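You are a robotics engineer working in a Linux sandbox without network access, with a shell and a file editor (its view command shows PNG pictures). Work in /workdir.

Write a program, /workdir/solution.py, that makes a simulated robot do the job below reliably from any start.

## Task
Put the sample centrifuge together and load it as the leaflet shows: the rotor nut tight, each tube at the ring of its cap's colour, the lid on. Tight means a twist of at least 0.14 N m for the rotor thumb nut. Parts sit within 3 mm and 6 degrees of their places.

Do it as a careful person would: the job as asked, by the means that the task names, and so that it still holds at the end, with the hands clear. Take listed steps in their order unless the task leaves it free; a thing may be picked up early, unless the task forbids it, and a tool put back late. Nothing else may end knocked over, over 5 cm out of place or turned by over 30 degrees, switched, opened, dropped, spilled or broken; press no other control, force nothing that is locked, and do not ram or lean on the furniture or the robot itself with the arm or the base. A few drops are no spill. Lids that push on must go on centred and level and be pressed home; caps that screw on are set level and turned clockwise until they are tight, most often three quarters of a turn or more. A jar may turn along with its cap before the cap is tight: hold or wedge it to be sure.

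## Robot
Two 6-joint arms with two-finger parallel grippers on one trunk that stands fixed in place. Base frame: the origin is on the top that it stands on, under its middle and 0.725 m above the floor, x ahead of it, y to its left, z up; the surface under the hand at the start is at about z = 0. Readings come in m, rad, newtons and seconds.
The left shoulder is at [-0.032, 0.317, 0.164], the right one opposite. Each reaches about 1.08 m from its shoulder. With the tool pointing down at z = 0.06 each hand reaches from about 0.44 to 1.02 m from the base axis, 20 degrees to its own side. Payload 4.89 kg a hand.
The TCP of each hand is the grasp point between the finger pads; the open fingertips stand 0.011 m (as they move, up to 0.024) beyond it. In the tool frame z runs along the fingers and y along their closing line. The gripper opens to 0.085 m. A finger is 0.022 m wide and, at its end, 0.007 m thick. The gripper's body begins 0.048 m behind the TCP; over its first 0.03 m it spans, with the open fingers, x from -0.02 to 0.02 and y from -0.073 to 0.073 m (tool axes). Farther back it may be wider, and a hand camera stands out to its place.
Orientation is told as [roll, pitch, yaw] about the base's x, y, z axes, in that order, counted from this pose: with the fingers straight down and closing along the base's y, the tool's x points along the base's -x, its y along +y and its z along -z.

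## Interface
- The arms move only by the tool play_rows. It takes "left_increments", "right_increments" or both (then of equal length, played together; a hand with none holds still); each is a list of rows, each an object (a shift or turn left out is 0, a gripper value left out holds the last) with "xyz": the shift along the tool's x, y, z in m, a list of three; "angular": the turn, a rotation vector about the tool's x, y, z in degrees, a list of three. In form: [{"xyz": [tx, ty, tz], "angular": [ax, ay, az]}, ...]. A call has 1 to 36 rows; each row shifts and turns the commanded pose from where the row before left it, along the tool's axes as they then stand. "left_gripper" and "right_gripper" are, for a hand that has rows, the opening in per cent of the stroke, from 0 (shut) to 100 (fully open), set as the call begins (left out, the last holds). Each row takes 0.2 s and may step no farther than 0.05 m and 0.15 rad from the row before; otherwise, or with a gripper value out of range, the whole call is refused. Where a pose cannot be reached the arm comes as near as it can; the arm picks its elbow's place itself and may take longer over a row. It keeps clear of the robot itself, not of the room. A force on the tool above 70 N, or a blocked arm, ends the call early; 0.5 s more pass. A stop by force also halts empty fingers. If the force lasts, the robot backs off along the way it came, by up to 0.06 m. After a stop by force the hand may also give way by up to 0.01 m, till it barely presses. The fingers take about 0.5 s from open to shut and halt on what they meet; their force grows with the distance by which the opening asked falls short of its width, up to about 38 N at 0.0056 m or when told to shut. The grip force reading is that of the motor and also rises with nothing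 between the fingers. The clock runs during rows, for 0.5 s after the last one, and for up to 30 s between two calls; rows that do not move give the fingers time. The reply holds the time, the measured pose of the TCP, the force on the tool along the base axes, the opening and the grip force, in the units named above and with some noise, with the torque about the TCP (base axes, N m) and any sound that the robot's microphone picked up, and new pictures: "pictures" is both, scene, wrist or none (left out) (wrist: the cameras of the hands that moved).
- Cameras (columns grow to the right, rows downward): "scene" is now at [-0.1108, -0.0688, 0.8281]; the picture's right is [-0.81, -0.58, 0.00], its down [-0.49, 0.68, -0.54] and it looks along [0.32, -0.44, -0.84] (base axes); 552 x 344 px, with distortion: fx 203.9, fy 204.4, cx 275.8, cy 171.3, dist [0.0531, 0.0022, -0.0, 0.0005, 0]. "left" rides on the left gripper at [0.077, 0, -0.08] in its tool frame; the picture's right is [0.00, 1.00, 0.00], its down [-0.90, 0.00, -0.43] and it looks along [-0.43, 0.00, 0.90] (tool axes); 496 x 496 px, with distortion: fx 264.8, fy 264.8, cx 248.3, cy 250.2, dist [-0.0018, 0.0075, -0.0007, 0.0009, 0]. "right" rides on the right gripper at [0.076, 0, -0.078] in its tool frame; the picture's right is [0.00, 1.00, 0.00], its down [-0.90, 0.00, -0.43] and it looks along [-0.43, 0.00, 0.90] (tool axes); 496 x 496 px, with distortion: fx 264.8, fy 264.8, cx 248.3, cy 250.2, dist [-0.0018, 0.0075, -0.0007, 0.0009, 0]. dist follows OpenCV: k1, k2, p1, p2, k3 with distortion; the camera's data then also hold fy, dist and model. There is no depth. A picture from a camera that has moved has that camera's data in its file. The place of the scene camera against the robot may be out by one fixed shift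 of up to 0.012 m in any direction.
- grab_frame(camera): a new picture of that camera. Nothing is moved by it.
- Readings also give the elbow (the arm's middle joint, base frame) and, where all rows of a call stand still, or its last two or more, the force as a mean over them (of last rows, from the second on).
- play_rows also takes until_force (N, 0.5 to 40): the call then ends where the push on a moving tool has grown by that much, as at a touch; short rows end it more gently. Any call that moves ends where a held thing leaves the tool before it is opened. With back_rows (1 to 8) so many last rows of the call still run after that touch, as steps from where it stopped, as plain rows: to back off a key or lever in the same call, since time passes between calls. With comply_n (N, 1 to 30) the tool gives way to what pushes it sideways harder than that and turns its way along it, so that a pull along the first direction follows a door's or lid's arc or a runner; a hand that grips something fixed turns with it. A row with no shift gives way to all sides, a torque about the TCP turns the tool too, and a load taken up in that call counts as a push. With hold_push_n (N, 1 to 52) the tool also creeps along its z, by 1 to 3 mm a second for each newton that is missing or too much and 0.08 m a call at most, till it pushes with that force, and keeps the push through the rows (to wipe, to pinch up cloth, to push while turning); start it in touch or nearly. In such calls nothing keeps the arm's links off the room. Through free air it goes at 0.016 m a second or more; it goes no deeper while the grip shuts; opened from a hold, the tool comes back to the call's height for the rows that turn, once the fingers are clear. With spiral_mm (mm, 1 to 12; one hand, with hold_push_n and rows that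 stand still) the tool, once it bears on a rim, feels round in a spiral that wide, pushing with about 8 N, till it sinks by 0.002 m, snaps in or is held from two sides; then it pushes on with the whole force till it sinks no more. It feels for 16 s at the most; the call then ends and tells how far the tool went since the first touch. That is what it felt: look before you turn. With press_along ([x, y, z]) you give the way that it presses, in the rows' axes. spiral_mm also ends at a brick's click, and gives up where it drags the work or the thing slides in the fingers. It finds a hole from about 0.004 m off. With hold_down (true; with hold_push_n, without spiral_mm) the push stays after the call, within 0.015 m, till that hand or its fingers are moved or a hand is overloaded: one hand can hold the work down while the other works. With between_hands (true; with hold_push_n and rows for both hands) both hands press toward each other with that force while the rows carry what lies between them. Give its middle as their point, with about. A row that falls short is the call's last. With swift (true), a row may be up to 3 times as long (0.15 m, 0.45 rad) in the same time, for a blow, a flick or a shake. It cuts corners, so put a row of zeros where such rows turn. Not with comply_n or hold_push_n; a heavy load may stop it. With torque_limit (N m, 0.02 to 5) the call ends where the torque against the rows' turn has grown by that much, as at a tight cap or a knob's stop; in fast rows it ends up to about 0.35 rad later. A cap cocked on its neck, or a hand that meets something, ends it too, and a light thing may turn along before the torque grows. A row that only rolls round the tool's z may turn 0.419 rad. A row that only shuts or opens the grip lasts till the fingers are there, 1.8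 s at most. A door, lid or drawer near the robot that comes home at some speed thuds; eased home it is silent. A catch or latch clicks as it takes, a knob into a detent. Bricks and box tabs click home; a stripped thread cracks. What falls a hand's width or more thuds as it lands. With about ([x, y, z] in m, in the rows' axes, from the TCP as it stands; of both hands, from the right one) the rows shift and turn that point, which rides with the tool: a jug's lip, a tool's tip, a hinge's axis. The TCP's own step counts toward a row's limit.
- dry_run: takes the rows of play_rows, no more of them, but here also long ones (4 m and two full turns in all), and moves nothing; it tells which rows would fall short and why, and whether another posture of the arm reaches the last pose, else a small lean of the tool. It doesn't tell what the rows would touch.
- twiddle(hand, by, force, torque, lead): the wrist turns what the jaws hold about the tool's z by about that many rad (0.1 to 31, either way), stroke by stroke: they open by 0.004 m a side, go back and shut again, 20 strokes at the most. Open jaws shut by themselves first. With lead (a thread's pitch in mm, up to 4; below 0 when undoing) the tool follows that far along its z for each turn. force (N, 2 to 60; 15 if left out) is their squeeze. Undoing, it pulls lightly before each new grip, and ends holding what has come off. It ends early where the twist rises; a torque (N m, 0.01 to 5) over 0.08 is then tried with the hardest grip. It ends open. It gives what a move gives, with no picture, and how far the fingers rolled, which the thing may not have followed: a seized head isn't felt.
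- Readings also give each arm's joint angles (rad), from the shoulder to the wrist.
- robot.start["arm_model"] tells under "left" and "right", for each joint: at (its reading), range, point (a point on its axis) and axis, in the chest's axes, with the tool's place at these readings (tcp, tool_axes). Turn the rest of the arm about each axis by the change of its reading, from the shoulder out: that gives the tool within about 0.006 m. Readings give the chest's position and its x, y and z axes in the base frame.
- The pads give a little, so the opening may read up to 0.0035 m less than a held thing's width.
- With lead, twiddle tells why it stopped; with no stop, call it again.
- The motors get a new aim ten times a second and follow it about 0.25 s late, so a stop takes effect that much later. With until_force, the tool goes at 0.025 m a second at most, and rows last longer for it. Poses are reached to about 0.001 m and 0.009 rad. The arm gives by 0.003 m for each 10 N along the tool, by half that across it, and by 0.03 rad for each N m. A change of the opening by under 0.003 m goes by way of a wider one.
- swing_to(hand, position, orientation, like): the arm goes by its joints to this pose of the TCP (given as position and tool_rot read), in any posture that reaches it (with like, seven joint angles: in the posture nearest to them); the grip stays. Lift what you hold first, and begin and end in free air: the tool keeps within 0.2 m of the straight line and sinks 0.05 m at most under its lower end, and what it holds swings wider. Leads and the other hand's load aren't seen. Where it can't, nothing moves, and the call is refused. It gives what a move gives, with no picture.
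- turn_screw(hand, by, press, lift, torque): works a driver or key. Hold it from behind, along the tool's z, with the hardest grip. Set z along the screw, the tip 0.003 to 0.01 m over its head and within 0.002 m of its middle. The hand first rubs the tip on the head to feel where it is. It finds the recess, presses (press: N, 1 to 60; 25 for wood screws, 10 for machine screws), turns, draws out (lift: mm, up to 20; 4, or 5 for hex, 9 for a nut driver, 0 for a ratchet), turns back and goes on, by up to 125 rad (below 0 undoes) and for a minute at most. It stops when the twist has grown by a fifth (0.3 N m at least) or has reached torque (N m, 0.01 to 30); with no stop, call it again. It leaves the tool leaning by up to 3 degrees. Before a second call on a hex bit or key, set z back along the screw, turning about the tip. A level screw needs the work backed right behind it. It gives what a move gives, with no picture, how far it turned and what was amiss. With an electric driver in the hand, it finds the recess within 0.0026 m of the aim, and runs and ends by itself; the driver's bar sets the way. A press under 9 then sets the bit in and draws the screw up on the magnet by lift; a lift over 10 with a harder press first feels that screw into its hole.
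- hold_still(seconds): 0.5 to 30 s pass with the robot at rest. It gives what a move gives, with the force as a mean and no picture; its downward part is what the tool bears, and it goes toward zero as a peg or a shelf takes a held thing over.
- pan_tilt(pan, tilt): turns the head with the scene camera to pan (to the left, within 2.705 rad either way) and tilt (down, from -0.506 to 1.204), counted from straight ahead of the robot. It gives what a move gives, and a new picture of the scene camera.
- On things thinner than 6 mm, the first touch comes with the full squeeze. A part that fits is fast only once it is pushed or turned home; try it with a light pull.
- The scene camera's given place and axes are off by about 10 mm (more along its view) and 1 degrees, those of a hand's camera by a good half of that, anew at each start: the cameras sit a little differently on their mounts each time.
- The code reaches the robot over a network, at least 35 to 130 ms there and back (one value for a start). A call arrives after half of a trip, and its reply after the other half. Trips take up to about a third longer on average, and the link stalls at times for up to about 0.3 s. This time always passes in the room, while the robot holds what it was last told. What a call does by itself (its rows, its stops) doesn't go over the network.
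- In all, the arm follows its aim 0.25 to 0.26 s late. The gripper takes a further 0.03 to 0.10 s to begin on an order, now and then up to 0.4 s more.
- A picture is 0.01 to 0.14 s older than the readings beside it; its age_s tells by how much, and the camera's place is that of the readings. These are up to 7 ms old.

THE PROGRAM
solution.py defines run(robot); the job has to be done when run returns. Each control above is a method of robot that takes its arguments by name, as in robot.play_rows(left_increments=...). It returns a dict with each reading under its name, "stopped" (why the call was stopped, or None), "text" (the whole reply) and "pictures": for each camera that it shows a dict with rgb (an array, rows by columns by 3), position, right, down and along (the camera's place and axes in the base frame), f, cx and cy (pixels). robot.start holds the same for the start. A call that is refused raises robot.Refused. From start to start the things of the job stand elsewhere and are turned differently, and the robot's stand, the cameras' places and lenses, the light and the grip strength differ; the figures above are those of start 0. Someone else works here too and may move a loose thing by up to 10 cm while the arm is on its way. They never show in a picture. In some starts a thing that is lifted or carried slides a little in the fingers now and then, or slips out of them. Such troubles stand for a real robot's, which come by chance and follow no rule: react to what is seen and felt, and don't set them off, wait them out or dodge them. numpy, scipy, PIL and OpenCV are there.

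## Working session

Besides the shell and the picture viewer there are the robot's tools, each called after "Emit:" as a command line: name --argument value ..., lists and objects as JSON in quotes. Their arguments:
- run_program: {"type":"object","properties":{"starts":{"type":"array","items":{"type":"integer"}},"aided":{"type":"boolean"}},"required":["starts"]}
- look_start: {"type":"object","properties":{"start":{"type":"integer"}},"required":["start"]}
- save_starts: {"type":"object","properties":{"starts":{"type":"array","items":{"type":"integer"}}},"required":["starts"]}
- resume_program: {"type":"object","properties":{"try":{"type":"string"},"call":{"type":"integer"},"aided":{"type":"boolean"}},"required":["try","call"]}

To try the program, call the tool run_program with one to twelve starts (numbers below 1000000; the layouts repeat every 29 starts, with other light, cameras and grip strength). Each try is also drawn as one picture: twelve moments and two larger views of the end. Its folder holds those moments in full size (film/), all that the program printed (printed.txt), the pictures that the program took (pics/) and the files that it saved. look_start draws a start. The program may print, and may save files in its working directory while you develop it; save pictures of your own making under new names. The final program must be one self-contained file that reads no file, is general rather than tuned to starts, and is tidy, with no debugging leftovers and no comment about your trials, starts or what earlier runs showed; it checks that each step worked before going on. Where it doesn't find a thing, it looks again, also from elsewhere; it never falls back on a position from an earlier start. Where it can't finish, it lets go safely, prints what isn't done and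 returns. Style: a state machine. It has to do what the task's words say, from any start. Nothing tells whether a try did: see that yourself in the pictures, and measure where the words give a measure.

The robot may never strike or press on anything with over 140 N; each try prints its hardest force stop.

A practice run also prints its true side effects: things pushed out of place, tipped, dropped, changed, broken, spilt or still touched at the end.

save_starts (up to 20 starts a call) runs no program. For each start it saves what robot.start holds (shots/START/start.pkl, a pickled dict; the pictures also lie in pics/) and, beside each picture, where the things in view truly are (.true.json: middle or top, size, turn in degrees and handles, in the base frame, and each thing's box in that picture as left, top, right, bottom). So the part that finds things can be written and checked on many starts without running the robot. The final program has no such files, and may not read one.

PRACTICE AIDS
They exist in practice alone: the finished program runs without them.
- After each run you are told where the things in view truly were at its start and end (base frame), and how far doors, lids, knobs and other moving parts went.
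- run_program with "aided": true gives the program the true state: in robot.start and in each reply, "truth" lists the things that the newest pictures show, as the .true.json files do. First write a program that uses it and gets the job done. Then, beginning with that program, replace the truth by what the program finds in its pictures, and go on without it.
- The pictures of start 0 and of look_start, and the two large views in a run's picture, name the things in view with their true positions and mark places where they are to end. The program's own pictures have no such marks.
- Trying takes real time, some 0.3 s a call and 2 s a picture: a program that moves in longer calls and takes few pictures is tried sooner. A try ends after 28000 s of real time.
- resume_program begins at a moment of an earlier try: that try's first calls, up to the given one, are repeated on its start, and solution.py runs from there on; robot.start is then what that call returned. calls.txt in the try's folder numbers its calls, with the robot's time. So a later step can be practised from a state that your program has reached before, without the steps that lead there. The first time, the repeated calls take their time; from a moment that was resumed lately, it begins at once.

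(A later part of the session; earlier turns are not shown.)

View /workdir/m.png

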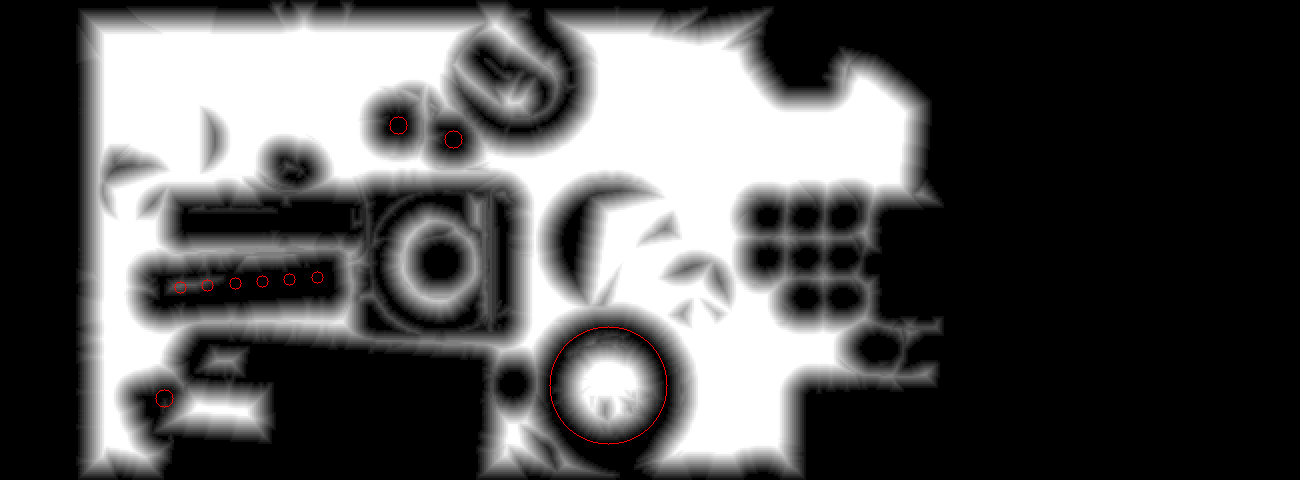

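Emit:
run_program --starts '[256,257,258,259,260,261,262]'

```text
start 256: the program ran to its end; ended at 927 s after 335 calls; force stops 0; side effects: none; picture: runs/061_start256/film.png
truly, at the start (base frame, m): rotor middle [0.188, 0.16, 0.013], turned -92.0 degrees; clamp washer middle [0.208, 0.299, 0.005], turned 60.0 degrees; steel bucket middle [0.491, 0.04, 0.032], turned -62.0 degrees; red capped tube middle [0.358, -0.35, 0.056], turned -90.0 degrees; steel bucket middle [0.138, -0.047, 0.032], turned 12.0 degrees; blue capped tube middle [0.357, -0.227, 0.056], turned -90.0 degrees; steel bucket middle [0.315, 0.096, 0.032], turned -9.0 degrees; yellow capped tube middle [0.357, -0.268, 0.056], turned -90.0 degrees; steel bucket middle [0.192, -0.01, 0.032], turned 46.0 degrees; red capped tube middle [0.358, -0.432, 0.056], turned -90.0 degrees; steel bucket middle [0.132, -0.094, 0.032], turned -81.0 degrees; blue capped tube middle [0.358, -0.309, 0.056], turned -90.0 degrees; steel bucket middle [0.151, -0.22, 0.032], turned 59.0 degrees; yellow capped tube middle [0.358, -0.391, 0.056], turned -90.0 degrees; dome lid middle [0.446, 0.176, 0.05], turned -89.0 degrees; rotor thumb nut middle [0.52, 0.323, 0.008], turned 164.0 degrees
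truly, at the end (base frame, m): rotor middle [0.33, -0.04, 0.116], turned -89.0 degrees; clamp washer middle [0.33, -0.04, 0.134], turned 64.0 degrees; steel bucket middle [0.377, -0.039, 0.09], turned -34.0 degrees; red capped tube middle [0.377, -0.039, 0.112], turned 3.0 degrees; steel bucket middle [0.354, -0.081, 0.09], turned 23.0 degrees; blue capped tube middle [0.353, 0.0, 0.112], turned -56.0 degrees; steel bucket middle [0.307, -0.081, 0.09], turned -10.0 degrees; yellow capped tube middle [0.354, -0.081, 0.112], turned 125.0 degrees; steel bucket middle [0.306, 0.0, 0.09], turned 151.0 degrees; red capped tube middle [0.284, -0.041, 0.112], turned 169.0 degrees; steel bucket middle [0.353, 0.0, 0.09], turned 56.0 degrees; blue capped tube middle [0.308, -0.08, 0.112], turned 161.0 degrees; steel bucket middle [0.284, -0.041, 0.09], turned -44.0 degrees; yellow capped tube middle [0.307, -0.001, 0.112], turned 58.0 degrees; dome lid middle [0.331, -0.039, 0.145], turned -117.0 degrees; rotor thumb nut middle [0.33, -0.04, 0.146], turned 117.0 degrees
Done: the centrifuge is loaded and shut.
calls 335 time 926.5 pics 70 cpu 75 MB 540

start 257: the program ran to its end; ended at 903 s after 341 calls; force stops 0; side effects: none; picture: runs/061_start257/film.png
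truly, at the start (base frame, m): rotor middle [0.29, 0.21, 0.013], turned -70.0 degrees; clamp washer middle [0.117, 0.249, 0.005], turned 92.0 degrees; steel bucket middle [0.171, 0.102, 0.032], turned 16.0 degrees; red capped tube middle [0.341, -0.278, 0.056], turned -96.0 degrees; steel bucket middle [0.2, -0.373, 0.032], turned 52.0 degrees; blue capped tube middle [0.353, -0.156, 0.056], turned -96.0 degrees; steel bucket middle [0.427, -0.301, 0.032], turned 2.0 degrees; yellow capped tube middle [0.349, -0.196, 0.056], turned -96.0 degrees; steel bucket middle [0.179, -0.245, 0.032], turned -126.0 degrees; red capped tube middle [0.333, -0.36, 0.056], turned -96.0 degrees; steel bucket middle [0.477, -0.018, 0.032], turned -147.0 degrees; blue capped tube middle [0.345, -0.237, 0.056], turned -96.0 degrees; steel bucket middle [0.481, -0.255, 0.032], turned 119.0 degrees; yellow capped tube middle [0.337, -0.319, 0.056], turned -96.0 degrees; dome lid middle [0.496, 0.25, 0.05], turned -92.0 degrees; rotor thumb nut middle [0.225, 0.341, 0.008], turned -8.0 degrees
truly, at the end (base frame, m): rotor middle [0.33, 0.01, 0.116], turned -91.0 degrees; clamp washer middle [0.331, 0.01, 0.134], turned 59.0 degrees; steel bucket middle [0.284, 0.011, 0.09], turned 132.0 degrees; red capped tube middle [0.285, 0.012, 0.112], turned -3.0 degrees; steel bucket middle [0.355, 0.051, 0.09], turned 61.0 degrees; blue capped tube middle [0.307, -0.029, 0.112], turned -168.0 degrees; steel bucket middle [0.308, 0.052, 0.09], turned 119.0 degrees; yellow capped tube middle [0.353, -0.029, 0.112], turned -60.0 degrees; steel bucket middle [0.353, -0.03, 0.09], turned -125.0 degrees; red capped tube middle [0.377, 0.009, 0.112], turned -4.0 degrees; steel bucket middle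 [0.307, -0.029, 0.09], turned -99.0 degrees; blue capped tube middle [0.355, 0.052, 0.112], turned -40.0 degrees; steel bucket middle [0.377, 0.009, 0.09], turned 108.0 degrees; yellow capped tube middle [0.309, 0.052, 0.112], turned 33.0 degrees; dome lid middle [0.331, 0.01, 0.145], turned -131.0 degrees; rotor thumb nut middle [0.33, 0.01, 0.146], turned -12.0 degrees
approach: the right arm would fall short
approach: the right arm would fall short
Done: the centrifuge is loaded and shut.
calls 341 time 903.1 pics 69 cpu 74 MB 363

start 258: the program ran to its end; ended at 960 s after 347 calls; force stops 0; side effects: none; picture: runs/061_start258/film.png
truly, at the start (base frame, m): rotor middle [0.174, 0.214, 0.013], turned -3.0 degrees; clamp washer middle [0.18, 0.341, 0.005], turned 130.0 degrees; steel bucket middle [0.133, -0.2, 0.032], turned 29.0 degrees; red capped tube middle [0.293, -0.275, 0.056], turned -88.0 degrees; steel bucket middle [0.387, -0.226, 0.032], turned 65.0 degrees; blue capped tube middle [0.289, -0.152, 0.056], turned -88.0 degrees; steel bucket middle [0.091, -0.257, 0.032], turned -23.0 degrees; yellow capped tube middle [0.29, -0.193, 0.056], turned -88.0 degrees; steel bucket middle [0.383, -0.287, 0.032], turned 174.0 degrees; red capped tube middle [0.296, -0.357, 0.056], turned -88.0 degrees; steel bucket middle [0.41, -0.412, 0.032], turned 58.0 degrees; blue capped tube middle [0.292, -0.234, 0.056], turned -88.0 degrees; steel bucket middle [0.425, -0.098, 0.032], turned -92.0 degrees; yellow capped tube middle [0.295, -0.316, 0.056], turned -88.0 degrees; dome lid middle [0.453, 0.299, 0.05], turned -173.0 degrees; rotor thumb nut middle [0.286, 0.291, 0.008], turned 83.0 degrees
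truly, at the end (base frame, m): rotor middle [0.28, 0.01, 0.116], turned -89.0 degrees; clamp washer middle [0.28, 0.01, 0.134], turned 178.0 degrees; steel bucket middle [0.326, 0.01, 0.09], turned 108.0 degrees; red capped tube middle [0.325, 0.01, 0.112], turned -179.0 degrees; steel bucket middle [0.256, 0.05, 0.09], turned 139.0 degrees; blue capped tube middle [0.258, -0.03, 0.112], turned -151.0 degrees; steel bucket middle [0.304, -0.03, 0.09], turned -22.0 degrees; yellow capped tube middle [0.304, -0.029, 0.112], turned -57.0 degrees; steel bucket middle [0.257, -0.031, 0.09], turned 62.0 degrees; red capped tube middle [0.232, 0.008, 0.112], turned -177.0 degrees; steel bucket middle [0.302, 0.051, 0.09], turned 60.0 degrees; blue capped tube middle [0.302, 0.051, 0.112], turned 39.0 degrees; steel bucket middle [0.233, 0.009, 0.09], turned 66.0 degrees; yellow capped tube middle [0.256, 0.049, 0.112], turned 38.0 degrees; dome lid middle [0.281, 0.009, 0.145], turned 144.0 degrees; rotor thumb nut middle [0.28, 0.01, 0.146], turned 37.0 degrees
Done: the centrifuge is loaded and shut.
calls 347 time 959.6 pics 75 cpu 96 MB 555

start 259: the program ran to its end; ended at 910 s after 328 calls; force stops 0; side effects: none; picture: runs/061_start259/film.png
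truly, at the start (base frame, m): rotor middle [0.23, -0.32, 0.013], turned 67.0 degrees; clamp washer middle [0.107, -0.291, 0.005], turned 26.0 degrees; steel bucket middle [0.143, -0.584, 0.032], turned 135.0 degrees; red capped tube middle [0.356, -0.854, 0.056], turned -102.0 degrees; steel bucket middle [0.127, -0.759, 0.032], turned -180.0 degrees; blue capped tube middle [0.382, -0.734, 0.056], turned -102.0 degrees; steel bucket middle [0.144, -0.848, 0.032], turned -3.0 degrees; yellow capped tube middle [0.373, -0.774, 0.056], turned -102.0 degrees; steel bucket middle [0.173, -0.637, 0.032], turned 78.0 degrees; red capped tube middle [0.338, -0.934, 0.056], turned -102.0 degrees; steel bucket middle [0.198, -0.759, 0.032], turned 115.0 degrees; blue capped tube middle [0.364, -0.814, 0.056], turned -102.0 degrees; steel bucket middle [0.454, -0.701, 0.032], turned 86.0 degrees; yellow capped tube middle [0.347, -0.894, 0.056], turned -102.0 degrees; dome lid middle [0.441, -0.279, 0.05], turned 167.0 degrees; rotor thumb nut middle [0.236, -0.193, 0.008], turned 67.0 degrees
truly, at the end (base frame, m): rotor middle [0.33, -0.54, 0.116], turned -90.0 degrees; clamp washer middle [0.33, -0.539, 0.134], turned 36.0 degrees; steel bucket middle [0.354, -0.499, 0.09], turned -148.0 degrees; red capped tube middle [0.377, -0.54, 0.112], turned -2.0 degrees; steel bucket middle [0.307, -0.499, 0.09], turned 44.0 degrees; blue capped tube middle [0.354, -0.499, 0.112], turned 16.0 degrees; steel bucket middle [0.284, -0.54, 0.09], turned -89.0 degrees; yellow capped tube middle [0.353, -0.58, 0.112], turned -69.0 degrees; steel bucket middle [0.377, -0.539, 0.09], turned 146.0 degrees; red capped tube middle [0.284, -0.539, 0.112], turned 169.0 degrees; steel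 bucket middle [0.353, -0.58, 0.09], turned 138.0 degrees; blue capped tube middle [0.308, -0.581, 0.112], turned -156.0 degrees; steel bucket middle [0.307, -0.58, 0.09], turned -12.0 degrees; yellow capped tube middle [0.307, -0.5, 0.112], turned 71.0 degrees; dome lid middle [0.331, -0.541, 0.145], turned 117.0 degrees; rotor thumb nut middle [0.33, -0.54, 0.146], turned 16.0 degrees
Done: the centrifuge is loaded and shut.
calls 328 time 910.2 pics 70 cpu 71 MB 340

start 260: the program ran to its end; ended at 900 s after 341 calls; force stops 0; side effects: none; picture: runs/061_start260/film.png
truly, at the start (base frame, m): rotor middle [0.17, 0.167, 0.013], turned 114.0 degrees; steel bucket middle [0.435, -0.44, 0.032], turned 147.0 degrees; red capped tube middle [0.343, -0.305, 0.056], turned -97.0 degrees; steel bucket middle [0.151, -0.045, 0.032], turned 21.0 degrees; blue capped tube middle [0.359, -0.183, 0.056], turned -97.0 degrees; steel bucket middle [0.195, -0.166, 0.032], turned 32.0 degrees; yellow capped tube middle [0.354, -0.223, 0.056], turned -97.0 degrees; steel bucket middle [0.167, -0.102, 0.032], turned 146.0 degrees; red capped tube middle [0.333, -0.386, 0.056], turned -97.0 degrees; steel bucket middle [0.181, -0.233, 0.032], turned 32.0 degrees; blue capped tube middle [0.349, -0.264, 0.056], turned -97.0 degrees; steel bucket middle [0.234, -0.45, 0.032], turned 55.0 degrees; yellow capped tube middle [0.338, -0.346, 0.056], turned -97.0 degrees; dome lid middle [0.484, 0.179, 0.05], turned -97.0 degrees; rotor thumb nut middle [0.485, 0.328, 0.008], turned 127.0 degrees; centrifuge leaflet middle [0.592, -0.166, 0.133], turned -89.0 degrees
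truly, at the end (base frame, m): rotor middle [0.33, -0.04, 0.116], turned 90.0 degrees; clamp washer middle [0.33, -0.04, 0.134], turned 148.0 degrees; steel bucket middle [0.307, -0.081, 0.09], turned 45.0 degrees; red capped tube middle [0.376, -0.04, 0.112], turned -179.0 degrees; steel bucket middle [0.376, -0.04, 0.09], turned -36.0 degrees; blue capped tube middle [0.307, -0.081, 0.112], turned 179.0 degrees; steel bucket middle [0.307, 0.001, 0.09], turned -122.0 degrees; yellow capped tube middle [0.353, -0.08, 0.112], turned 124.0 degrees; steel bucket middle [0.284, -0.041, 0.09], turned 32.0 degrees; red capped tube middle [0.284, -0.041, 0.112], turned -179.0 degrees; steel bucket middle [0.354, -0.08, 0.09], turned 37.0 degrees; blue capped tube middle [0.353, 0.0, 0.112], turned -36.0 degrees; steel bucket middle [0.353, 0.0, 0.09], turned 95.0 degrees; yellow capped tube middle [0.307, 0.0, 0.112], turned 38.0 degrees; dome lid middle [0.331, -0.04, 0.145], turned -127.0 degrees; rotor thumb nut middle [0.33, -0.04, 0.146], turned 65.0 degrees
#50 slid rotor [ 0.  -0.   2.9] -0.001 0.91
Done: the centrifuge is loaded and shut.
calls 341 time 900.0 pics 69 cpu 77 MB 538

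start 261: the program ran to its end; ended at 895 s after 334 calls; force stops 0; side effects: none; picture: runs/061_start261/film.png
truly, at the start (base frame, m): rotor middle [0.22, -0.323, 0.013], turned -83.0 degrees; clamp washer middle [0.101, -0.301, 0.005], turned 31.0 degrees; steel bucket middle [0.29, -0.809, 0.032], turned -92.0 degrees; red capped tube middle [0.405, -0.816, 0.056], turned -90.0 degrees; steel bucket middle [0.184, -0.562, 0.032], turned 45.0 degrees; blue capped tube middle [0.406, -0.693, 0.056], turned -90.0 degrees; steel bucket middle [0.479, -0.751, 0.032], turned -99.0 degrees; yellow capped tube middle [0.406, -0.734, 0.056], turned -90.0 degrees; steel bucket middle [0.089, -0.834, 0.032], turned -161.0 degrees; red capped tube middle [0.405, -0.898, 0.056], turned -90.0 degrees; steel bucket middle [0.195, -0.863, 0.032], turned 123.0 degrees; blue capped tube middle [0.405, -0.775, 0.056], turned -90.0 degrees; steel bucket middle [0.159, -0.647, 0.032], turned -174.0 degrees; yellow capped tube middle [0.405, -0.857, 0.056], turned -90.0 degrees; dome lid middle [0.498, -0.213, 0.05], turned 35.0 degrees; rotor thumb nut middle [0.235, -0.125, 0.008], turned -56.0 degrees
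truly, at the end (base frame, m): rotor middle [0.33, -0.54, 0.116], turned 93.0 degrees; clamp washer middle [0.33, -0.54, 0.134], turned 64.0 degrees; steel bucket middle [0.284, -0.542, 0.09], turned 167.0 degrees; red capped tube middle [0.284, -0.541, 0.112], turned 171.0 degrees; steel bucket middle [0.308, -0.582, 0.09], turned -38.0 degrees; blue capped tube middle [0.308, -0.581, 0.112], turned -165.0 degrees; steel bucket middle [0.352, -0.498, 0.09], turned -9.0 degrees; yellow capped tube middle [0.305, -0.501, 0.112], turned -44.0 degrees; steel bucket middle [0.304, -0.501, 0.09], turned -96.0 degrees; red capped tube middle [0.376, -0.537, 0.112], turned -4.0 degrees; steel bucket middle [0.376, -0.538, 0.09], turned -143.0 degrees; blue capped tube middle [0.352, -0.497, 0.112], turned 33.0 degrees; steel bucket middle [0.356, -0.578, 0.09], turned -125.0 degrees; yellow capped tube middle [0.356, -0.578, 0.112], turned -82.0 degrees; dome lid middle [0.332, -0.539, 0.145], turned -21.0 degrees; rotor thumb nut middle [0.33, -0.54, 0.146], turned -116.0 degrees
Done: the centrifuge is loaded and shut.
calls 334 time 894.5 pics 70 cpu 69 MB 353

start 262: the program ran to its end; ended at 896 s after 328 calls; force stops 0; side effects: none; picture: runs/061_start262/film.png
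truly, at the start (base frame, m): rotor middle [0.16, -0.209, 0.013], turned 88.0 degrees; clamp washer middle [0.179, -0.346, 0.005], turned 96.0 degrees; steel bucket middle [0.359, -0.851, 0.032], turned 49.0 degrees; red capped tube middle [0.356, -0.705, 0.056], turned -105.0 degrees; steel bucket middle [0.143, -0.533, 0.032], turned -82.0 degrees; blue capped tube middle [0.387, -0.586, 0.056], turned -105.0 degrees; yellow capped tube middle [0.377, -0.625, 0.056], turned -105.0 degrees; steel bucket middle [0.466, -0.689, 0.032], turned -84.0 degrees; red capped tube middle [0.335, -0.784, 0.056], turned -105.0 degrees; steel bucket middle [0.485, -0.583, 0.032], turned 53.0 degrees; blue capped tube middle [0.366, -0.665, 0.056], turned -105.0 degrees; steel bucket middle [0.486, -0.801, 0.032], turned -141.0 degrees; yellow capped tube middle [0.346, -0.744, 0.056], turned -105.0 degrees; dome lid middle [0.438, -0.203, 0.05], turned -89.0 degrees; rotor thumb nut middle [0.284, -0.085, 0.008], turned -1.0 degrees; purple filter middle [0.325, 0.048, 0.009], turned -90.0 degrees
truly, at the end (base frame, m): rotor middle [0.33, -0.44, 0.116], turned 91.0 degrees; clamp washer middle [0.33, -0.44, 0.134], turned -130.0 degrees; steel bucket middle [0.283, -0.441, 0.09], turned 100.0 degrees; red capped tube middle [0.377, -0.439, 0.112], turned 0.0 degrees; steel bucket middle [0.353, -0.399, 0.09], turned 3.0 degrees; blue capped tube middle [0.352, -0.4, 0.112], turned -17.0 degrees; steel bucket middle [0.308, -0.481, 0.09], turned -88.0 degrees; yellow capped tube middle [0.354, -0.48, 0.112], turned -55.0 degrees; steel bucket middle [0.376, -0.439, 0.09], turned -35.0 degrees; red capped tube middle [0.282, -0.441, 0.112], turned -25.0 degrees; steel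 bucket middle [0.306, -0.4, 0.09], turned -150.0 degrees; blue capped tube middle [0.308, -0.481, 0.112], turned -170.0 degrees; steel bucket middle [0.354, -0.479, 0.09], turned -160.0 degrees; yellow capped tube middle [0.307, -0.401, 0.112], turned 80.0 degrees; dome lid middle [0.331, -0.441, 0.145], turned -134.0 degrees; rotor thumb nut middle [0.33, -0.44, 0.146], turned -130.0 degrees
Done: the centrifuge is loaded and shut.
calls 328 time 895.8 pics 71 cpu 68 MB 347
```

```bash
cd /workdir/dev; python3 ends.py '061_*'; grep -h "twist" ../runs/06[01]*/log.txt | sed 's/.*e\[[^]]*\]//' | cut -c1-260 | sed 's/[0-9.]\+/N/g' | sort | uniq -c; grep -h "twist" ../runs/061_start262/log.txt | cut -c1-700; cat ../src/ca_parts.py | head -90
```

```text
     14  fingers rolled: N | strokes: N | stopped: the twist at the wrist rose to the torque asked for
    #123 r 0 {'hand': 'right', 'by': 25, 'force': 15, 'torque': 0.3, 'lead': 1.25} p[ 0.3294 -0.4399  0.1685] r[ 0.003  0.002 -0.403] w0.0477 F[0.4, 0.4, -0.6] e[-0.8 -0.1 -0.5] fingers rolled: 4.084 | strokes: 5 | stopped: the twist at the wrist rose to the torque asked for


# ---------------------------------------------------------------- the parts

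TOP, FOOT, HOLE, NEAR, FAR = range(5)   # a circle is the rim of a top, foot or hole, or shows toward or off the camera
RING_PITCH = 0.047              # distance of the rotor's rings from its axis
RING_ANGLES = np.radians([90, 270, 30, 210, 150, 330])      # from the slot, in opposite pairs
COLOURS = ("red", "yellow", "blue")
ROTOR_TOP = 0.111               # z of the rings, once the rotor is on
NUT_TIGHT = 0.138               # z of the nut's underside, once it is screwed down
BENCH = (-0.1, 0.72)            # the range of x that the bench covers
HUES = {"red": (0.0, 0.25), "yellow": (0.85, 0.3), "green": (2.3, 0.35), "blue": (3.9, 0.3)}


@dataclass(frozen=True, eq=False)
class Kind:
    """A sort of part. Heights count from its underside."""
    name: str
    count: int
    radius: float
    height: float
    marks: tuple                # circles to find it by: radius, height, weight
    circles: tuple              # edges to measure it by: radius, height, side
    flanks: tuple = ()          # more of them, along its sides: radius, lower and upper height
    collar: float = 0.0         # height at which a wider top begins, which may hide what is under it
    profile: tuple = ()         # of a part that can fall over: its circles and flanks as they show from the side
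    lies: tuple = ()            # of such a part when it lies: z of the middle of its underside, and its axis's lean
    width: float = 0.0          # between the fingers
    hold: float = 0.0           # height of the middle of the grip
    bite: float = 0.0           # how far the fingertips reach past that
    floor: float = -1.0         # height of what the fingertips must stay above
    stands: float = 0.0         # z of the underside at the start
    enters: float = 0.0         # z of the underside where it first meets its seat
    sits: float = 0.0           # z of the underside when it is home


BASE = Kind("base", 1, 0.089, 0.103,
            marks=((0.0781, 0.103, 0.35), (0.0835, 0.103, 0.35), (0.0199, 0.049, 0.3)),
            circles=((0.0779, 0.1032, TOP), (0.0832, 0.1032, TOP), (0.0198, 0.0488, TOP)))
ROTOR = Kind("rotor", 1, 0.066, 0.026,
             marks=((0.066, 0.005, 1.0),),
             circles=((0.0659, 0.0079, FAR), (0.0661, 0.0008, NEAR)),
             width=0.034, hold=0.018, bite=0.0085, floor=0.008, enters=0.154, sits=0.103)
WASHER = Kind("washer", 1, 0.016, 0.009,
              marks=((0.016, 0.009, 0.55), (0.0044, 0.009, 0.45)),
              circles=((0.0161, 0.0088, TOP), (0.0044, 0.0089, TOP), (0.016, -0.0003, NEAR)),
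              width=0.0315, hold=0.005, bite=0.004, floor=0.0, enters=0.154, sits=0.129)
NUT = Kind("nut", 1, 0.016, 0.016,
           marks=((0.0155, 0.016, 0.55), (0.0042, 0.016, 0.45)),
           circles=((0.016, 0.015, FAR), (0.0043, 0.016, TOP), (0.016, 0.0057, NEAR)),
           width=0.032, hold=0.01, bite=0.007, floor=0.0, enters=0.154, sits=0.146)
BUCKET = Kind("bucket", 6, 0.0142, 0.063,
              marks=((0.014, 0.0635, 0.5), (0.0097, 0.0635, 0.5)),
              circles=((0.0139, 0.0633, TOP), (0.0098, 0.0634, HOLE), (0.011, 0.004, NEAR)),
              flanks=((0.011, 0.005, 0.048),), collar=0.053,
              profile=(((0.0139, 0.0633, TOP), (0.0098, 0.0634, HOLE), (0.0139, 0.053, NEAR),
                      (0.011, 0.0042, NEAR), (0.0072, 0.0, FOOT)),
                       ((0.011, 0.005, 0.048), (0.0139, 0.055, 0.0615))),
              lies=(0.0108, 1.515),
              width=0.028, hold=0.058, bite=0.009, enters=0.111, sits=0.0575)
TUBE = Kind("tube", 6, 0.01, 0.1,
            marks=((0.01, 0.1, 1.0),),
            circles=((0.0099, 0.0997, TOP), (0.01, 0.0845, NEAR), (0.0063, 0.007, NEAR)),
            flanks=((0.008, 0.035, 0.072),), collar=0.0845,
            profile=(((0.0099, 0.0997, TOP), (0.01, 0.0845, NEAR)), ((0.008, 0.018, 0.078), (0.01, 0.087, 0.098))),
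            lies=(0.0078, 1.545),
            width=0.0204, hold=0.092, bite=0.012, stands=0.006, enters=0.1205, sits=0.062)
LID = Kind("lid", 1, 0.089, 0.1,
           marks=((0.0865, 0.004, 0.4), (0.0868, 0.0735, 0.25), (0.0136, 0.1003, 0.35)),
           circles=((0.0884, 0.001, NEAR), (0.0836, 0.0077, NEAR), (0.0836, 0.001, FAR), (0.0883, 0.0077, FAR),
                    (0.0863, 0.0739, FAR), (0.0138, 0.0997, FAR)),
           width=0.028, hold=0.088, bite=0.011, floor=0.074, enters=0.103, sits=0.095)
KINDS = (BASE, ROTOR, WASHER, NUT, BUCKET, TUBE, LID)


def ring_middles():
    return np.array([point(RING_PITCH * heading(angle), 0.008) for angle in RING_ANGLES])


def circle(radius, z, count=24):
    angles = (np.arange(count) + 0.5) * 2 * math.pi / count
    return np.column_stack([radius * np.cos(angles), radius * np.sin(angles), np.full(count, z)])


def outline(kind, eye):
    """Points and tangents of a part's edges, as they show to an eye given in the part's frame."""
    points, tangents = [], []
    off_axis = math.hypot(eye[0], eye[1])
    circles, flanks = kind.circles, kind.flanks
    if kind.profile and eye[2] - kind.height < 0.45 * off_axis:
```

View /workdir/m.png

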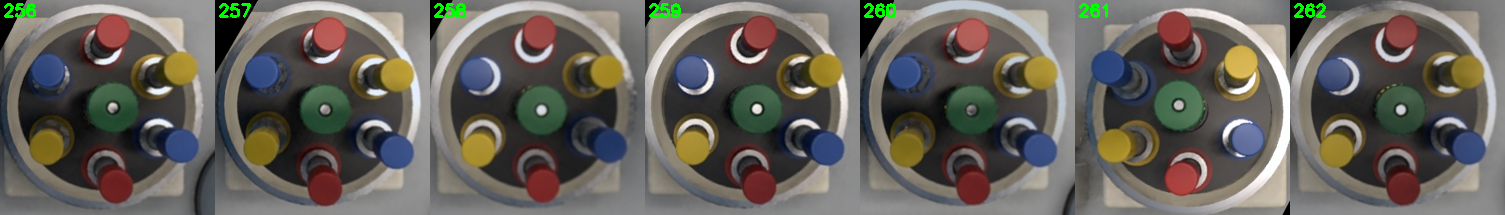

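Emit:
run_program --starts '[263,264,265,266,267,268,269]'

```text
start 263: the program ran to its end; ended at 940 s after 348 calls; force stops 0; side effects: none; picture: runs/062_start263/film.png
truly, at the start (base frame, m): rotor middle [0.288, 0.197, 0.013], turned -65.0 degrees; clamp washer middle [0.073, 0.195, 0.005], turned -7.0 degrees; steel bucket middle [0.078, -0.307, 0.032], turned 171.0 degrees; red capped tube middle [0.351, -0.329, 0.056], turned -80.0 degrees; steel bucket middle [0.46, -0.414, 0.032], turned 77.0 degrees; blue capped tube middle [0.331, -0.208, 0.056], turned -80.0 degrees; steel bucket middle [0.297, -0.529, 0.032], turned -165.0 degrees; yellow capped tube middle [0.338, -0.249, 0.056], turned -80.0 degrees; steel bucket middle [0.432, -0.204, 0.032], turned 124.0 degrees; red capped tube middle [0.365, -0.41, 0.056], turned -80.0 degrees; blue capped tube middle [0.345, -0.289, 0.056], turned -80.0 degrees; steel bucket middle [0.11, -0.061, 0.032], turned -90.0 degrees; yellow capped tube middle [0.358, -0.37, 0.056], turned -80.0 degrees; dome lid middle [0.512, 0.222, 0.05], turned -90.0 degrees; rotor thumb nut middle [0.213, 0.38, 0.008], turned 34.0 degrees; centrifuge leaflet middle [0.581, -0.164, 0.133], turned -89.0 degrees
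truly, at the end (base frame, m): rotor middle [0.33, -0.039, 0.116], turned -90.0 degrees; clamp washer middle [0.33, -0.04, 0.134], turned -39.0 degrees; steel bucket middle [0.353, 0.001, 0.09], turned 170.0 degrees; red capped tube middle [0.376, -0.039, 0.112], turned -8.0 degrees; steel bucket middle [0.376, -0.039, 0.09], turned 97.0 degrees; blue capped tube middle [0.307, -0.079, 0.112], turned -148.0 degrees; steel bucket middle [0.307, 0.001, 0.09], turned 14.0 degrees; yellow capped tube middle [0.353, -0.079, 0.112], turned -67.0 degrees; steel bucket middle [0.284, -0.039, 0.09], turned -70.0 degrees; red capped tube middle [0.284, -0.04, 0.112], turned 173.0 degrees; steel bucket middle [0.353, -0.08, 0.09], turned -24.0 degrees; blue capped tube middle [0.353, 0.0, 0.112], turned -18.0 degrees; steel bucket middle [0.307, -0.08, 0.09], turned 38.0 degrees; yellow capped tube middle [0.307, 0.0, 0.112], turned 60.0 degrees; dome lid middle [0.331, -0.04, 0.145], turned -126.0 degrees; rotor thumb nut middle [0.33, -0.04, 0.146], turned 169.0 degrees
#180 slid bucket [-5.6  0.2 13.2] 0.033 0.70
Done: the centrifuge is loaded and shut.
calls 348 time 940.0 pics 72 cpu 76 MB 537

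start 264: the program ran to its end; ended at 993 s after 364 calls; force stops 0; side effects: none; picture: runs/062_start264/film.png
truly, at the start (base frame, m): rotor middle [0.175, 0.233, 0.013], turned -85.0 degrees; steel bucket middle [0.089, -0.001, 0.032], turned -105.0 degrees; red capped tube middle [0.293, -0.253, 0.056], turned -84.0 degrees; steel bucket middle [0.366, -0.235, 0.032], turned 133.0 degrees; blue capped tube middle [0.279, -0.131, 0.056], turned -84.0 degrees; steel bucket middle [0.203, -0.298, 0.032], turned -150.0 degrees; yellow capped tube middle [0.284, -0.172, 0.056], turned -84.0 degrees; steel bucket middle [0.198, -0.178, 0.032], turned 34.0 degrees; red capped tube middle [0.302, -0.335, 0.056], turned -84.0 degrees; steel bucket middle [0.406, -0.366, 0.032], turned 103.0 degrees; blue capped tube middle [0.288, -0.212, 0.056], turned -84.0 degrees; steel bucket middle [0.221, -0.395, 0.032], turned 163.0 degrees; yellow capped tube middle [0.297, -0.294, 0.056], turned -84.0 degrees; dome lid middle [0.388, 0.266, 0.05], turned -93.0 degrees; rotor thumb nut middle [0.173, 0.366, 0.008], turned 41.0 degrees; centrifuge leaflet middle [0.524, -0.1, 0.133], turned -90.0 degrees
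truly, at the end (base frame, m): rotor middle [0.23, 0.01, 0.116], turned -89.0 degrees; clamp washer middle [0.23, 0.01, 0.134], turned 138.0 degrees; steel bucket middle [0.207, -0.03, 0.09], turned 10.0 degrees; red capped tube middle [0.182, 0.009, 0.112], turned -178.0 degrees; steel bucket middle [0.182, 0.009, 0.09], turned -62.0 degrees; blue capped tube middle [0.253, 0.051, 0.112], turned -1.0 degrees; steel bucket middle [0.206, 0.05, 0.09], turned 14.0 degrees; yellow capped tube middle [0.254, -0.03, 0.112], turned -71.0 degrees; steel bucket middle [0.277, 0.011, 0.09], turned 94.0 degrees; red capped tube middle [0.277, 0.011, 0.112], turned 3.0 degrees; steel bucket middle [0.254, -0.03, 0.09], turned 50.0 degrees; blue capped tube middle [0.208, -0.03, 0.112], turned -140.0 degrees; steel bucket middle [0.253, 0.051, 0.09], turned 156.0 degrees; yellow capped tube middle [0.207, 0.05, 0.112], turned 40.0 degrees; dome lid middle [0.23, 0.01, 0.145], turned -128.0 degrees; rotor thumb nut middle [0.23, 0.01, 0.146], turned -99.0 degrees
grip: the fingers met something on their way to the bucket
Done: the centrifuge is loaded and shut.
calls 364 time 993.0 pics 75 cpu 81 MB 541

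start 265: the program ran to its end; ended at 910 s after 313 calls; force stops 0; side effects: none; picture: runs/062_start265/film.png
truly, at the start (base frame, m): rotor middle [0.144, -0.268, 0.013], turned 3.0 degrees; clamp washer middle [0.267, -0.112, 0.005], turned -145.0 degrees; steel bucket middle [0.508, -0.854, 0.032], turned -57.0 degrees; red capped tube middle [0.376, -0.723, 0.056], turned -89.0 degrees; steel bucket middle [0.357, -0.894, 0.032], turned 67.0 degrees; blue capped tube middle [0.373, -0.6, 0.056], turned -89.0 degrees; steel bucket middle [0.314, -0.743, 0.032], turned 0.0 degrees; yellow capped tube middle [0.374, -0.641, 0.056], turned -89.0 degrees; steel bucket middle [0.161, -0.68, 0.032], turned 2.0 degrees; red capped tube middle [0.378, -0.805, 0.056], turned -89.0 degrees; blue capped tube middle [0.375, -0.682, 0.056], turned -89.0 degrees; steel bucket middle [0.088, -0.763, 0.032], turned -105.0 degrees; yellow capped tube middle [0.377, -0.764, 0.056], turned -89.0 degrees; dome lid middle [0.481, -0.166, 0.05], turned 104.0 degrees; rotor thumb nut middle [0.296, -0.03, 0.008], turned 173.0 degrees; centrifuge leaflet middle [0.605, -0.593, 0.133], turned -94.0 degrees
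truly, at the end (base frame, m): rotor middle [0.33, -0.44, 0.116], turned -89.0 degrees; clamp washer middle [0.33, -0.44, 0.134], turned 152.0 degrees; steel bucket middle [0.307, -0.4, 0.09], turned 107.0 degrees; red capped tube middle [0.376, -0.439, 0.112], turned 1.0 degrees; steel bucket middle [0.377, -0.439, 0.09], turned 145.0 degrees; blue capped tube middle [0.353, -0.399, 0.112], turned 17.0 degrees; steel bucket middle [0.355, -0.481, 0.09], turned -53.0 degrees; yellow capped tube middle [0.355, -0.481, 0.112], turned -68.0 degrees; steel bucket middle [0.308, -0.481, 0.09], turned -120.0 degrees; red capped tube middle [0.285, -0.441, 0.112], turned -28.0 degrees; steel bucket middle [0.284, -0.441, 0.09], turned 124.0 degrees; blue capped tube middle [0.308, -0.48, 0.112], turned -153.0 degrees; steel bucket middle [0.353, -0.399, 0.09], turned -48.0 degrees; yellow capped tube middle [0.307, -0.4, 0.112], turned 94.0 degrees; dome lid middle [0.33, -0.44, 0.145], turned 57.0 degrees; rotor thumb nut middle [0.33, -0.44, 0.146], turned 100.0 degrees
Done: the centrifuge is loaded and shut.
calls 313 time 910.3 pics 70 cpu 142 MB 336

start 266: the program ran to its end; ended at 915 s after 335 calls; force stops 0; side effects: none; picture: runs/062_start266/film.png
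truly, at the start (base frame, m): rotor middle [0.05, 0.146, 0.013], turned 7.0 degrees; clamp washer middle [0.234, 0.227, 0.005], turned 133.0 degrees; steel bucket middle [0.412, -0.025, 0.032], turned -56.0 degrees; red capped tube middle [0.315, -0.26, 0.056], turned -90.0 degrees; steel bucket middle [0.408, -0.309, 0.032], turned 78.0 degrees; blue capped tube middle [0.315, -0.137, 0.056], turned -90.0 degrees; yellow capped tube middle [0.315, -0.178, 0.056], turned -90.0 degrees; steel bucket middle [0.127, -0.022, 0.032], turned -58.0 degrees; red capped tube middle [0.315, -0.342, 0.056], turned -90.0 degrees; steel bucket middle [0.138, -0.092, 0.032], turned 12.0 degrees; blue capped tube middle [0.315, -0.219, 0.056], turned -90.0 degrees; steel bucket middle [0.387, -0.233, 0.032], turned -71.0 degrees; yellow capped tube middle [0.315, -0.301, 0.056], turned -90.0 degrees; dome lid middle [0.442, 0.284, 0.05], turned -83.0 degrees; rotor thumb nut middle [0.205, 0.294, 0.008], turned -53.0 degrees; centrifuge leaflet middle [0.567, -0.13, 0.133], turned -94.0 degrees
truly, at the end (base frame, m): rotor middle [0.28, 0.01, 0.116], turned 89.0 degrees; clamp washer middle [0.28, 0.01, 0.134], turned 92.0 degrees; steel bucket middle [0.303, -0.03, 0.09], turned 47.0 degrees; red capped tube middle [0.325, 0.01, 0.112], turned 177.0 degrees; steel bucket middle [0.326, 0.01, 0.09], turned 72.0 degrees; blue capped tube middle [0.256, -0.029, 0.112], turned 177.0 degrees; steel bucket middle [0.304, 0.051, 0.09], turned -156.0 degrees; yellow capped tube middle [0.302, -0.029, 0.112], turned -60.0 degrees; steel bucket middle [0.256, -0.03, 0.09], turned -111.0 degrees; red capped tube middle [0.232, 0.011, 0.112], turned 177.0 degrees; steel bucket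 middle [0.257, 0.052, 0.09], turned -141.0 degrees; blue capped tube middle [0.303, 0.051, 0.112], turned 20.0 degrees; steel bucket middle [0.233, 0.011, 0.09], turned 96.0 degrees; yellow capped tube middle [0.257, 0.051, 0.112], turned 34.0 degrees; dome lid middle [0.281, 0.01, 0.145], turned -123.0 degrees; rotor thumb nut middle [0.28, 0.01, 0.146], turned -56.0 degrees
approach: the left arm would fall short
Done: the centrifuge is loaded and shut.
calls 335 time 915.0 pics 70 cpu 74 MB 357

start 267: the program ran to its end; ended at 905 s after 341 calls; force stops 0; side effects: none; picture: runs/062_start267/film.png
truly, at the start (base frame, m): rotor middle [0.252, 0.235, 0.013], turned -76.0 degrees; clamp washer middle [0.157, -0.083, 0.005], turned 144.0 degrees; steel bucket middle [0.292, -0.457, 0.032], turned 129.0 degrees; red capped tube middle [0.368, -0.263, 0.056], turned -104.0 degrees; steel bucket middle [0.461, -0.081, 0.032], turned 31.0 degrees; blue capped tube middle [0.398, -0.144, 0.056], turned -104.0 degrees; steel bucket middle [0.468, -0.32, 0.032], turned -143.0 degrees; yellow capped tube middle [0.388, -0.184, 0.056], turned -104.0 degrees; steel bucket middle [0.146, -0.171, 0.032], turned 117.0 degrees; red capped tube middle [0.347, -0.343, 0.056], turned -104.0 degrees; steel bucket middle [0.432, -0.403, 0.032], turned -1.0 degrees; blue capped tube middle [0.378, -0.223, 0.056], turned -104.0 degrees; steel bucket middle [0.197, -0.271, 0.032], turned -51.0 degrees; yellow capped tube middle [0.357, -0.303, 0.056], turned -104.0 degrees; dome lid middle [0.48, 0.245, 0.05], turned -90.0 degrees; rotor thumb nut middle [0.403, 0.381, 0.008], turned 129.0 degrees
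truly, at the end (base frame, m): rotor middle [0.329, 0.01, 0.116], turned -90.0 degrees; clamp washer middle [0.33, 0.009, 0.134], turned 57.0 degrees; steel bucket middle [0.306, -0.031, 0.09], turned 94.0 degrees; red capped tube middle [0.284, 0.009, 0.112], turned 4.0 degrees; steel bucket middle [0.307, 0.05, 0.09], turned 141.0 degrees; blue capped tube middle [0.306, -0.031, 0.112], turned 172.0 degrees; steel bucket middle [0.283, 0.01, 0.09], turned 35.0 degrees; yellow capped tube middle [0.354, -0.031, 0.112], turned 130.0 degrees; steel bucket middle [0.376, 0.009, 0.09], turned 180.0 degrees; red capped tube middle [0.375, 0.009, 0.112], turned -179.0 degrees; steel bucket middle [0.353, 0.05, 0.09], turned -1.0 degrees; blue capped tube middle [0.353, 0.049, 0.112], turned -61.0 degrees; steel bucket middle [0.354, -0.031, 0.09], turned -39.0 degrees; yellow capped tube middle [0.307, 0.05, 0.112], turned 24.0 degrees; dome lid middle [0.33, 0.009, 0.145], turned -127.0 degrees; rotor thumb nut middle [0.33, 0.01, 0.146], turned 122.0 degrees
Done: the centrifuge is loaded and shut.
calls 341 time 904.5 pics 70 cpu 66 MB 542

start 268: the program ran to its end; ended at 944 s after 343 calls; force stops 0; side effects: none; picture: runs/062_start268/film.png
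truly, at the start (base frame, m): rotor middle [0.214, 0.226, 0.013], turned -72.0 degrees; clamp washer middle [0.12, 0.09, 0.005], turned -113.0 degrees; steel bucket middle [0.124, -0.118, 0.032], turned -73.0 degrees; red capped tube middle [0.306, -0.267, 0.056], turned -83.0 degrees; steel bucket middle [0.42, -0.071, 0.032], turned 140.0 degrees; blue capped tube middle [0.292, -0.145, 0.056], turned -83.0 degrees; steel bucket middle [0.458, -0.425, 0.032], turned 94.0 degrees; yellow capped tube middle [0.296, -0.186, 0.056], turned -83.0 degrees; steel bucket middle [0.053, -0.144, 0.032], turned -70.0 degrees; red capped tube middle [0.316, -0.348, 0.056], turned -83.0 degrees; steel bucket middle [0.416, -0.262, 0.032], turned 174.0 degrees; blue capped tube middle [0.301, -0.226, 0.056], turned -83.0 degrees; steel bucket middle [0.402, -0.188, 0.032], turned -69.0 degrees; yellow capped tube middle [0.311, -0.308, 0.056], turned -83.0 degrees; dome lid middle [0.459, 0.257, 0.05], turned 176.0 degrees; rotor thumb nut middle [0.19, 0.362, 0.008], turned 12.0 degrees
truly, at the end (base frame, m): rotor middle [0.28, 0.01, 0.116], turned -89.0 degrees; clamp washer middle [0.28, 0.009, 0.134], turned -93.0 degrees; steel bucket middle [0.256, 0.049, 0.09], turned 118.0 degrees; red capped tube middle [0.233, 0.008, 0.112], turned 171.0 degrees; steel bucket middle [0.304, -0.03, 0.09], turned 66.0 degrees; blue capped tube middle [0.303, 0.051, 0.112], turned 18.0 degrees; steel bucket middle [0.258, -0.031, 0.09], turned -127.0 degrees; yellow capped tube middle [0.304, -0.029, 0.112], turned -67.0 degrees; steel bucket middle [0.302, 0.051, 0.09], turned 61.0 degrees; red capped tube middle [0.326, 0.011, 0.112], turned -8.0 degrees; steel bucket middle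 [0.233, 0.008, 0.09], turned -14.0 degrees; blue capped tube middle [0.258, -0.031, 0.112], turned -150.0 degrees; steel bucket middle [0.327, 0.011, 0.09], turned -86.0 degrees; yellow capped tube middle [0.256, 0.049, 0.112], turned 44.0 degrees; dome lid middle [0.28, 0.01, 0.145], turned 139.0 degrees; rotor thumb nut middle [0.28, 0.01, 0.146], turned 90.0 degrees
Done: the centrifuge is loaded and shut.
calls 343 time 944.0 pics 72 cpu 75 MB 357

start 269: the program ran to its end; ended at 948 s after 358 calls; force stops 0; side effects: none; picture: runs/062_start269/film.png
truly, at the start (base frame, m): rotor middle [0.184, 0.225, 0.013], turned -29.0 degrees; clamp washer middle [0.331, 0.413, 0.005], turned -90.0 degrees; steel bucket middle [0.185, -0.319, 0.032], turned -114.0 degrees; red capped tube middle [0.374, -0.258, 0.056], turned -86.0 degrees; steel bucket middle [0.192, 0.074, 0.032], turned -54.0 degrees; blue capped tube middle [0.364, -0.135, 0.056], turned -86.0 degrees; steel bucket middle [0.452, -0.168, 0.032], turned 150.0 degrees; yellow capped tube middle [0.367, -0.176, 0.056], turned -86.0 degrees; steel bucket middle [0.117, -0.057, 0.032], turned 44.0 degrees; red capped tube middle [0.38, -0.339, 0.056], turned -86.0 degrees; steel bucket middle [0.464, -0.226, 0.032], turned 160.0 degrees; blue capped tube middle [0.37, -0.217, 0.056], turned -86.0 degrees; steel bucket middle [0.415, -0.404, 0.032], turned 78.0 degrees; yellow capped tube middle [0.377, -0.299, 0.056], turned -86.0 degrees; dome lid middle [0.535, 0.262, 0.05], turned -90.0 degrees; rotor thumb nut middle [0.349, 0.226, 0.008], turned -136.0 degrees
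truly, at the end (base frame, m): rotor middle [0.33, 0.01, 0.116], turned -94.0 degrees; clamp washer middle [0.33, 0.01, 0.134], turned 172.0 degrees; steel bucket middle [0.355, 0.049, 0.09], turned -140.0 degrees; red capped tube middle [0.376, 0.007, 0.112], turned -177.0 degrees; steel bucket middle [0.284, 0.013, 0.09], turned 144.0 degrees; blue capped tube middle [0.305, -0.028, 0.112], turned -177.0 degrees; steel bucket middle [0.377, 0.006, 0.09], turned 82.0 degrees; yellow capped tube middle [0.351, -0.032, 0.112], turned -68.0 degrees; steel bucket middle [0.351, -0.032, 0.09], turned -58.0 degrees; red capped tube middle [0.284, 0.013, 0.112], turned 167.0 degrees; steel bucket middle [0.309, 0.052, 0.09], turned -98.0 degrees; blue capped tube middle [0.356, 0.049, 0.112], turned -47.0 degrees; steel bucket middle [0.304, -0.028, 0.09], turned -137.0 degrees; yellow capped tube middle [0.31, 0.051, 0.112], turned 39.0 degrees; dome lid middle [0.33, 0.01, 0.145], turned -128.0 degrees; rotor thumb nut middle [0.33, 0.01, 0.146], turned -121.0 degrees
#211 heard: thud | stopped in row 9 (left hand): the held thing left the tool; the commanded pose is now the measured one
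carry: the left arm did not arrive: stopped in row 9 (left hand): the held thing left the tool; the commanded pose is now the measured one
approach: the right arm would fall short
Done: the centrifuge is loaded and shut.
calls 358 time 948.3 pics 72 cpu 74 MB 539
```

```bash
cd /workdir; grep -B9 -A12 'met something' runs/062_start264/log.txt | cut -c1-200; grep -v '^    #' runs/062_start269/log.txt | grep -A16 'TROUBLE the left' | cut -c1-170
```

```text
  plan 18.92 left [ 0.0894 -0.0011]  2.29 -0.26 True 
APPROACH [bucket 6] #215 t=676 cpu=66
    #217 r 11  p[ 0.3572 -0.1257  0.3619] r[0.005 0.007 0.791] w0.0848 F[0.5, -0.2, 0.2] e[ 0.2 -2.7  1.9] 
    #219 l 25 {'left_gripper': 56.47058823529411} p[ 0.0926 -0.0038  0.1408] r[-0.003 -0.265  2.286] w0.0483 F[-0.6, -0.7, -0.3] e[ 0.7  0.1 -1.2] 
  spot ([0.089, -0.0012, 0.0], [-0.4, -0.2, 0.0], np.float64(0.89))
GRIP [bucket 6] #219 t=686 cpu=66
    #220 l 14 {'until_force': 5} p[ 0.0916 -0.0043  0.08  ] r[-0.003 -0.264  2.286] w0.0483 F[0.3, -0.3, 0.2] e[ 0.8 -0.2 -0.1] 
    #221 l 3 {'until_force': 5} p[ 0.0915 -0.0044  0.0734] r[-0.01  -0.262  2.29 ] w0.0483 F[0.2, -0.4, -0.6] e[ 0.8 -0.5  1.3] stopped in row 3 (left hand): the force on the tool changed by as much a
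    #222 l 3  p[ 0.0916 -0.0036  0.1431] r[ 0.003 -0.26   2.286] w0.0483 F[0.2, -0.1, 0.3] e[0.2 0.5 1.1] 
  TROUBLE the fingers met something on their way to the bucket
RECOVER [bucket 6] #222 t=692 cpu=66
CHOOSE [bucket 6] #222 t=692 cpu=66
  plan 21.88 right [ 0.089  -0.0012]  2.55 -0.26 True 
APPROACH [bucket 6] #222 t=692 cpu=67
    #224 l 27  p[0.2732 0.2082 0.3605] r[-0.001  0.    -0.789] w0.0483 F[0.2, -0.1, -0.3] e[1.1 0.3 0.5] 
    #226 r 24 {'right_gripper': 56.47058823529411} p[ 0.0901 -0.0083  0.1457] r[ 0.012 -0.262  2.552] w0.0481 F[0.2, 0.5, 0.7] e[-2.  -5.   3.7] 
  spot ([0.0889, -0.0015, 0.0], [-0.1, -0.3, 0.0], np.float64(0.83))
GRIP [bucket 6] #226 t=705 cpu=68
    #227 r 15 {'until_force': 5} p[ 0.0924 -0.0033  0.0782] r[-0.004 -0.262  2.548] w0.0481 F[0.5, 0.0, 0.8] e[ 0.4  0.3 -0.8] 
    #228 r 3 {'until_force': 5} p[ 0.0927 -0.0033  0.0721] r[-0.004 -0.262  2.548] w0.0481 F[0.6, 0.5, -0.2] e[ 1.   0.6 -0.6] 
    #229 r 4 {'right_gripper': 0.0} p[ 0.0927 -0.0033  0.0723] r[-0.004 -0.262  2.548] w0.0266 F[0.6, -0.9, 0.5] e[ 1.   0.6 -0.4] 
    #230 r 6  p[ 0.0921 -0.0041  0.1416] r[-0.004 -0.262  2.548] w0.0266 F[-0.6, -1.0, -2.0] e[ 0.1 -0.5 -0.4] 
  TROUBLE the left arm did not arrive: stopped in row 9 (left hand): the held thing left the tool; the commanded pose is now the measured one
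RECOVER [bucket 6] #211 t=630 cpu=53
SEARCH [bucket 6] #212 t=632 cpu=53
  cands [(0.1944, -0.3204, np.False_, 0.89)]
CHOOSE [bucket 6] #219 t=655 cpu=62
  plan 4.39 right [ 0.1944 -0.3204]  -2.5 -0.17 True 
APPROACH [bucket 6] #219 t=655 cpu=62
  TROUBLE the right arm would fall short
RECOVER [bucket 6] #222 t=663 cpu=63
CHOOSE [bucket 6] #222 t=663 cpu=63
  plan 5.37 left [ 0.1944 -0.3204]  1.42 0.35 True 
APPROACH [bucket 6] #222 t=663 cpu=64
  spot ([0.195, -0.3203, 0.0], [0.6, 0.1, 0.0], np.float64(0.55))
GRIP [bucket 6] #224 t=669 cpu=64
CARRY [bucket 6] #228 t=678 cpu=64
  in_hand bucket d [ 0.4 -0.  -0.3] turn [-0.002 -0.01  -0.001] match 0.96
FIT [bucket 6] #230 t=682 cpu=64
```

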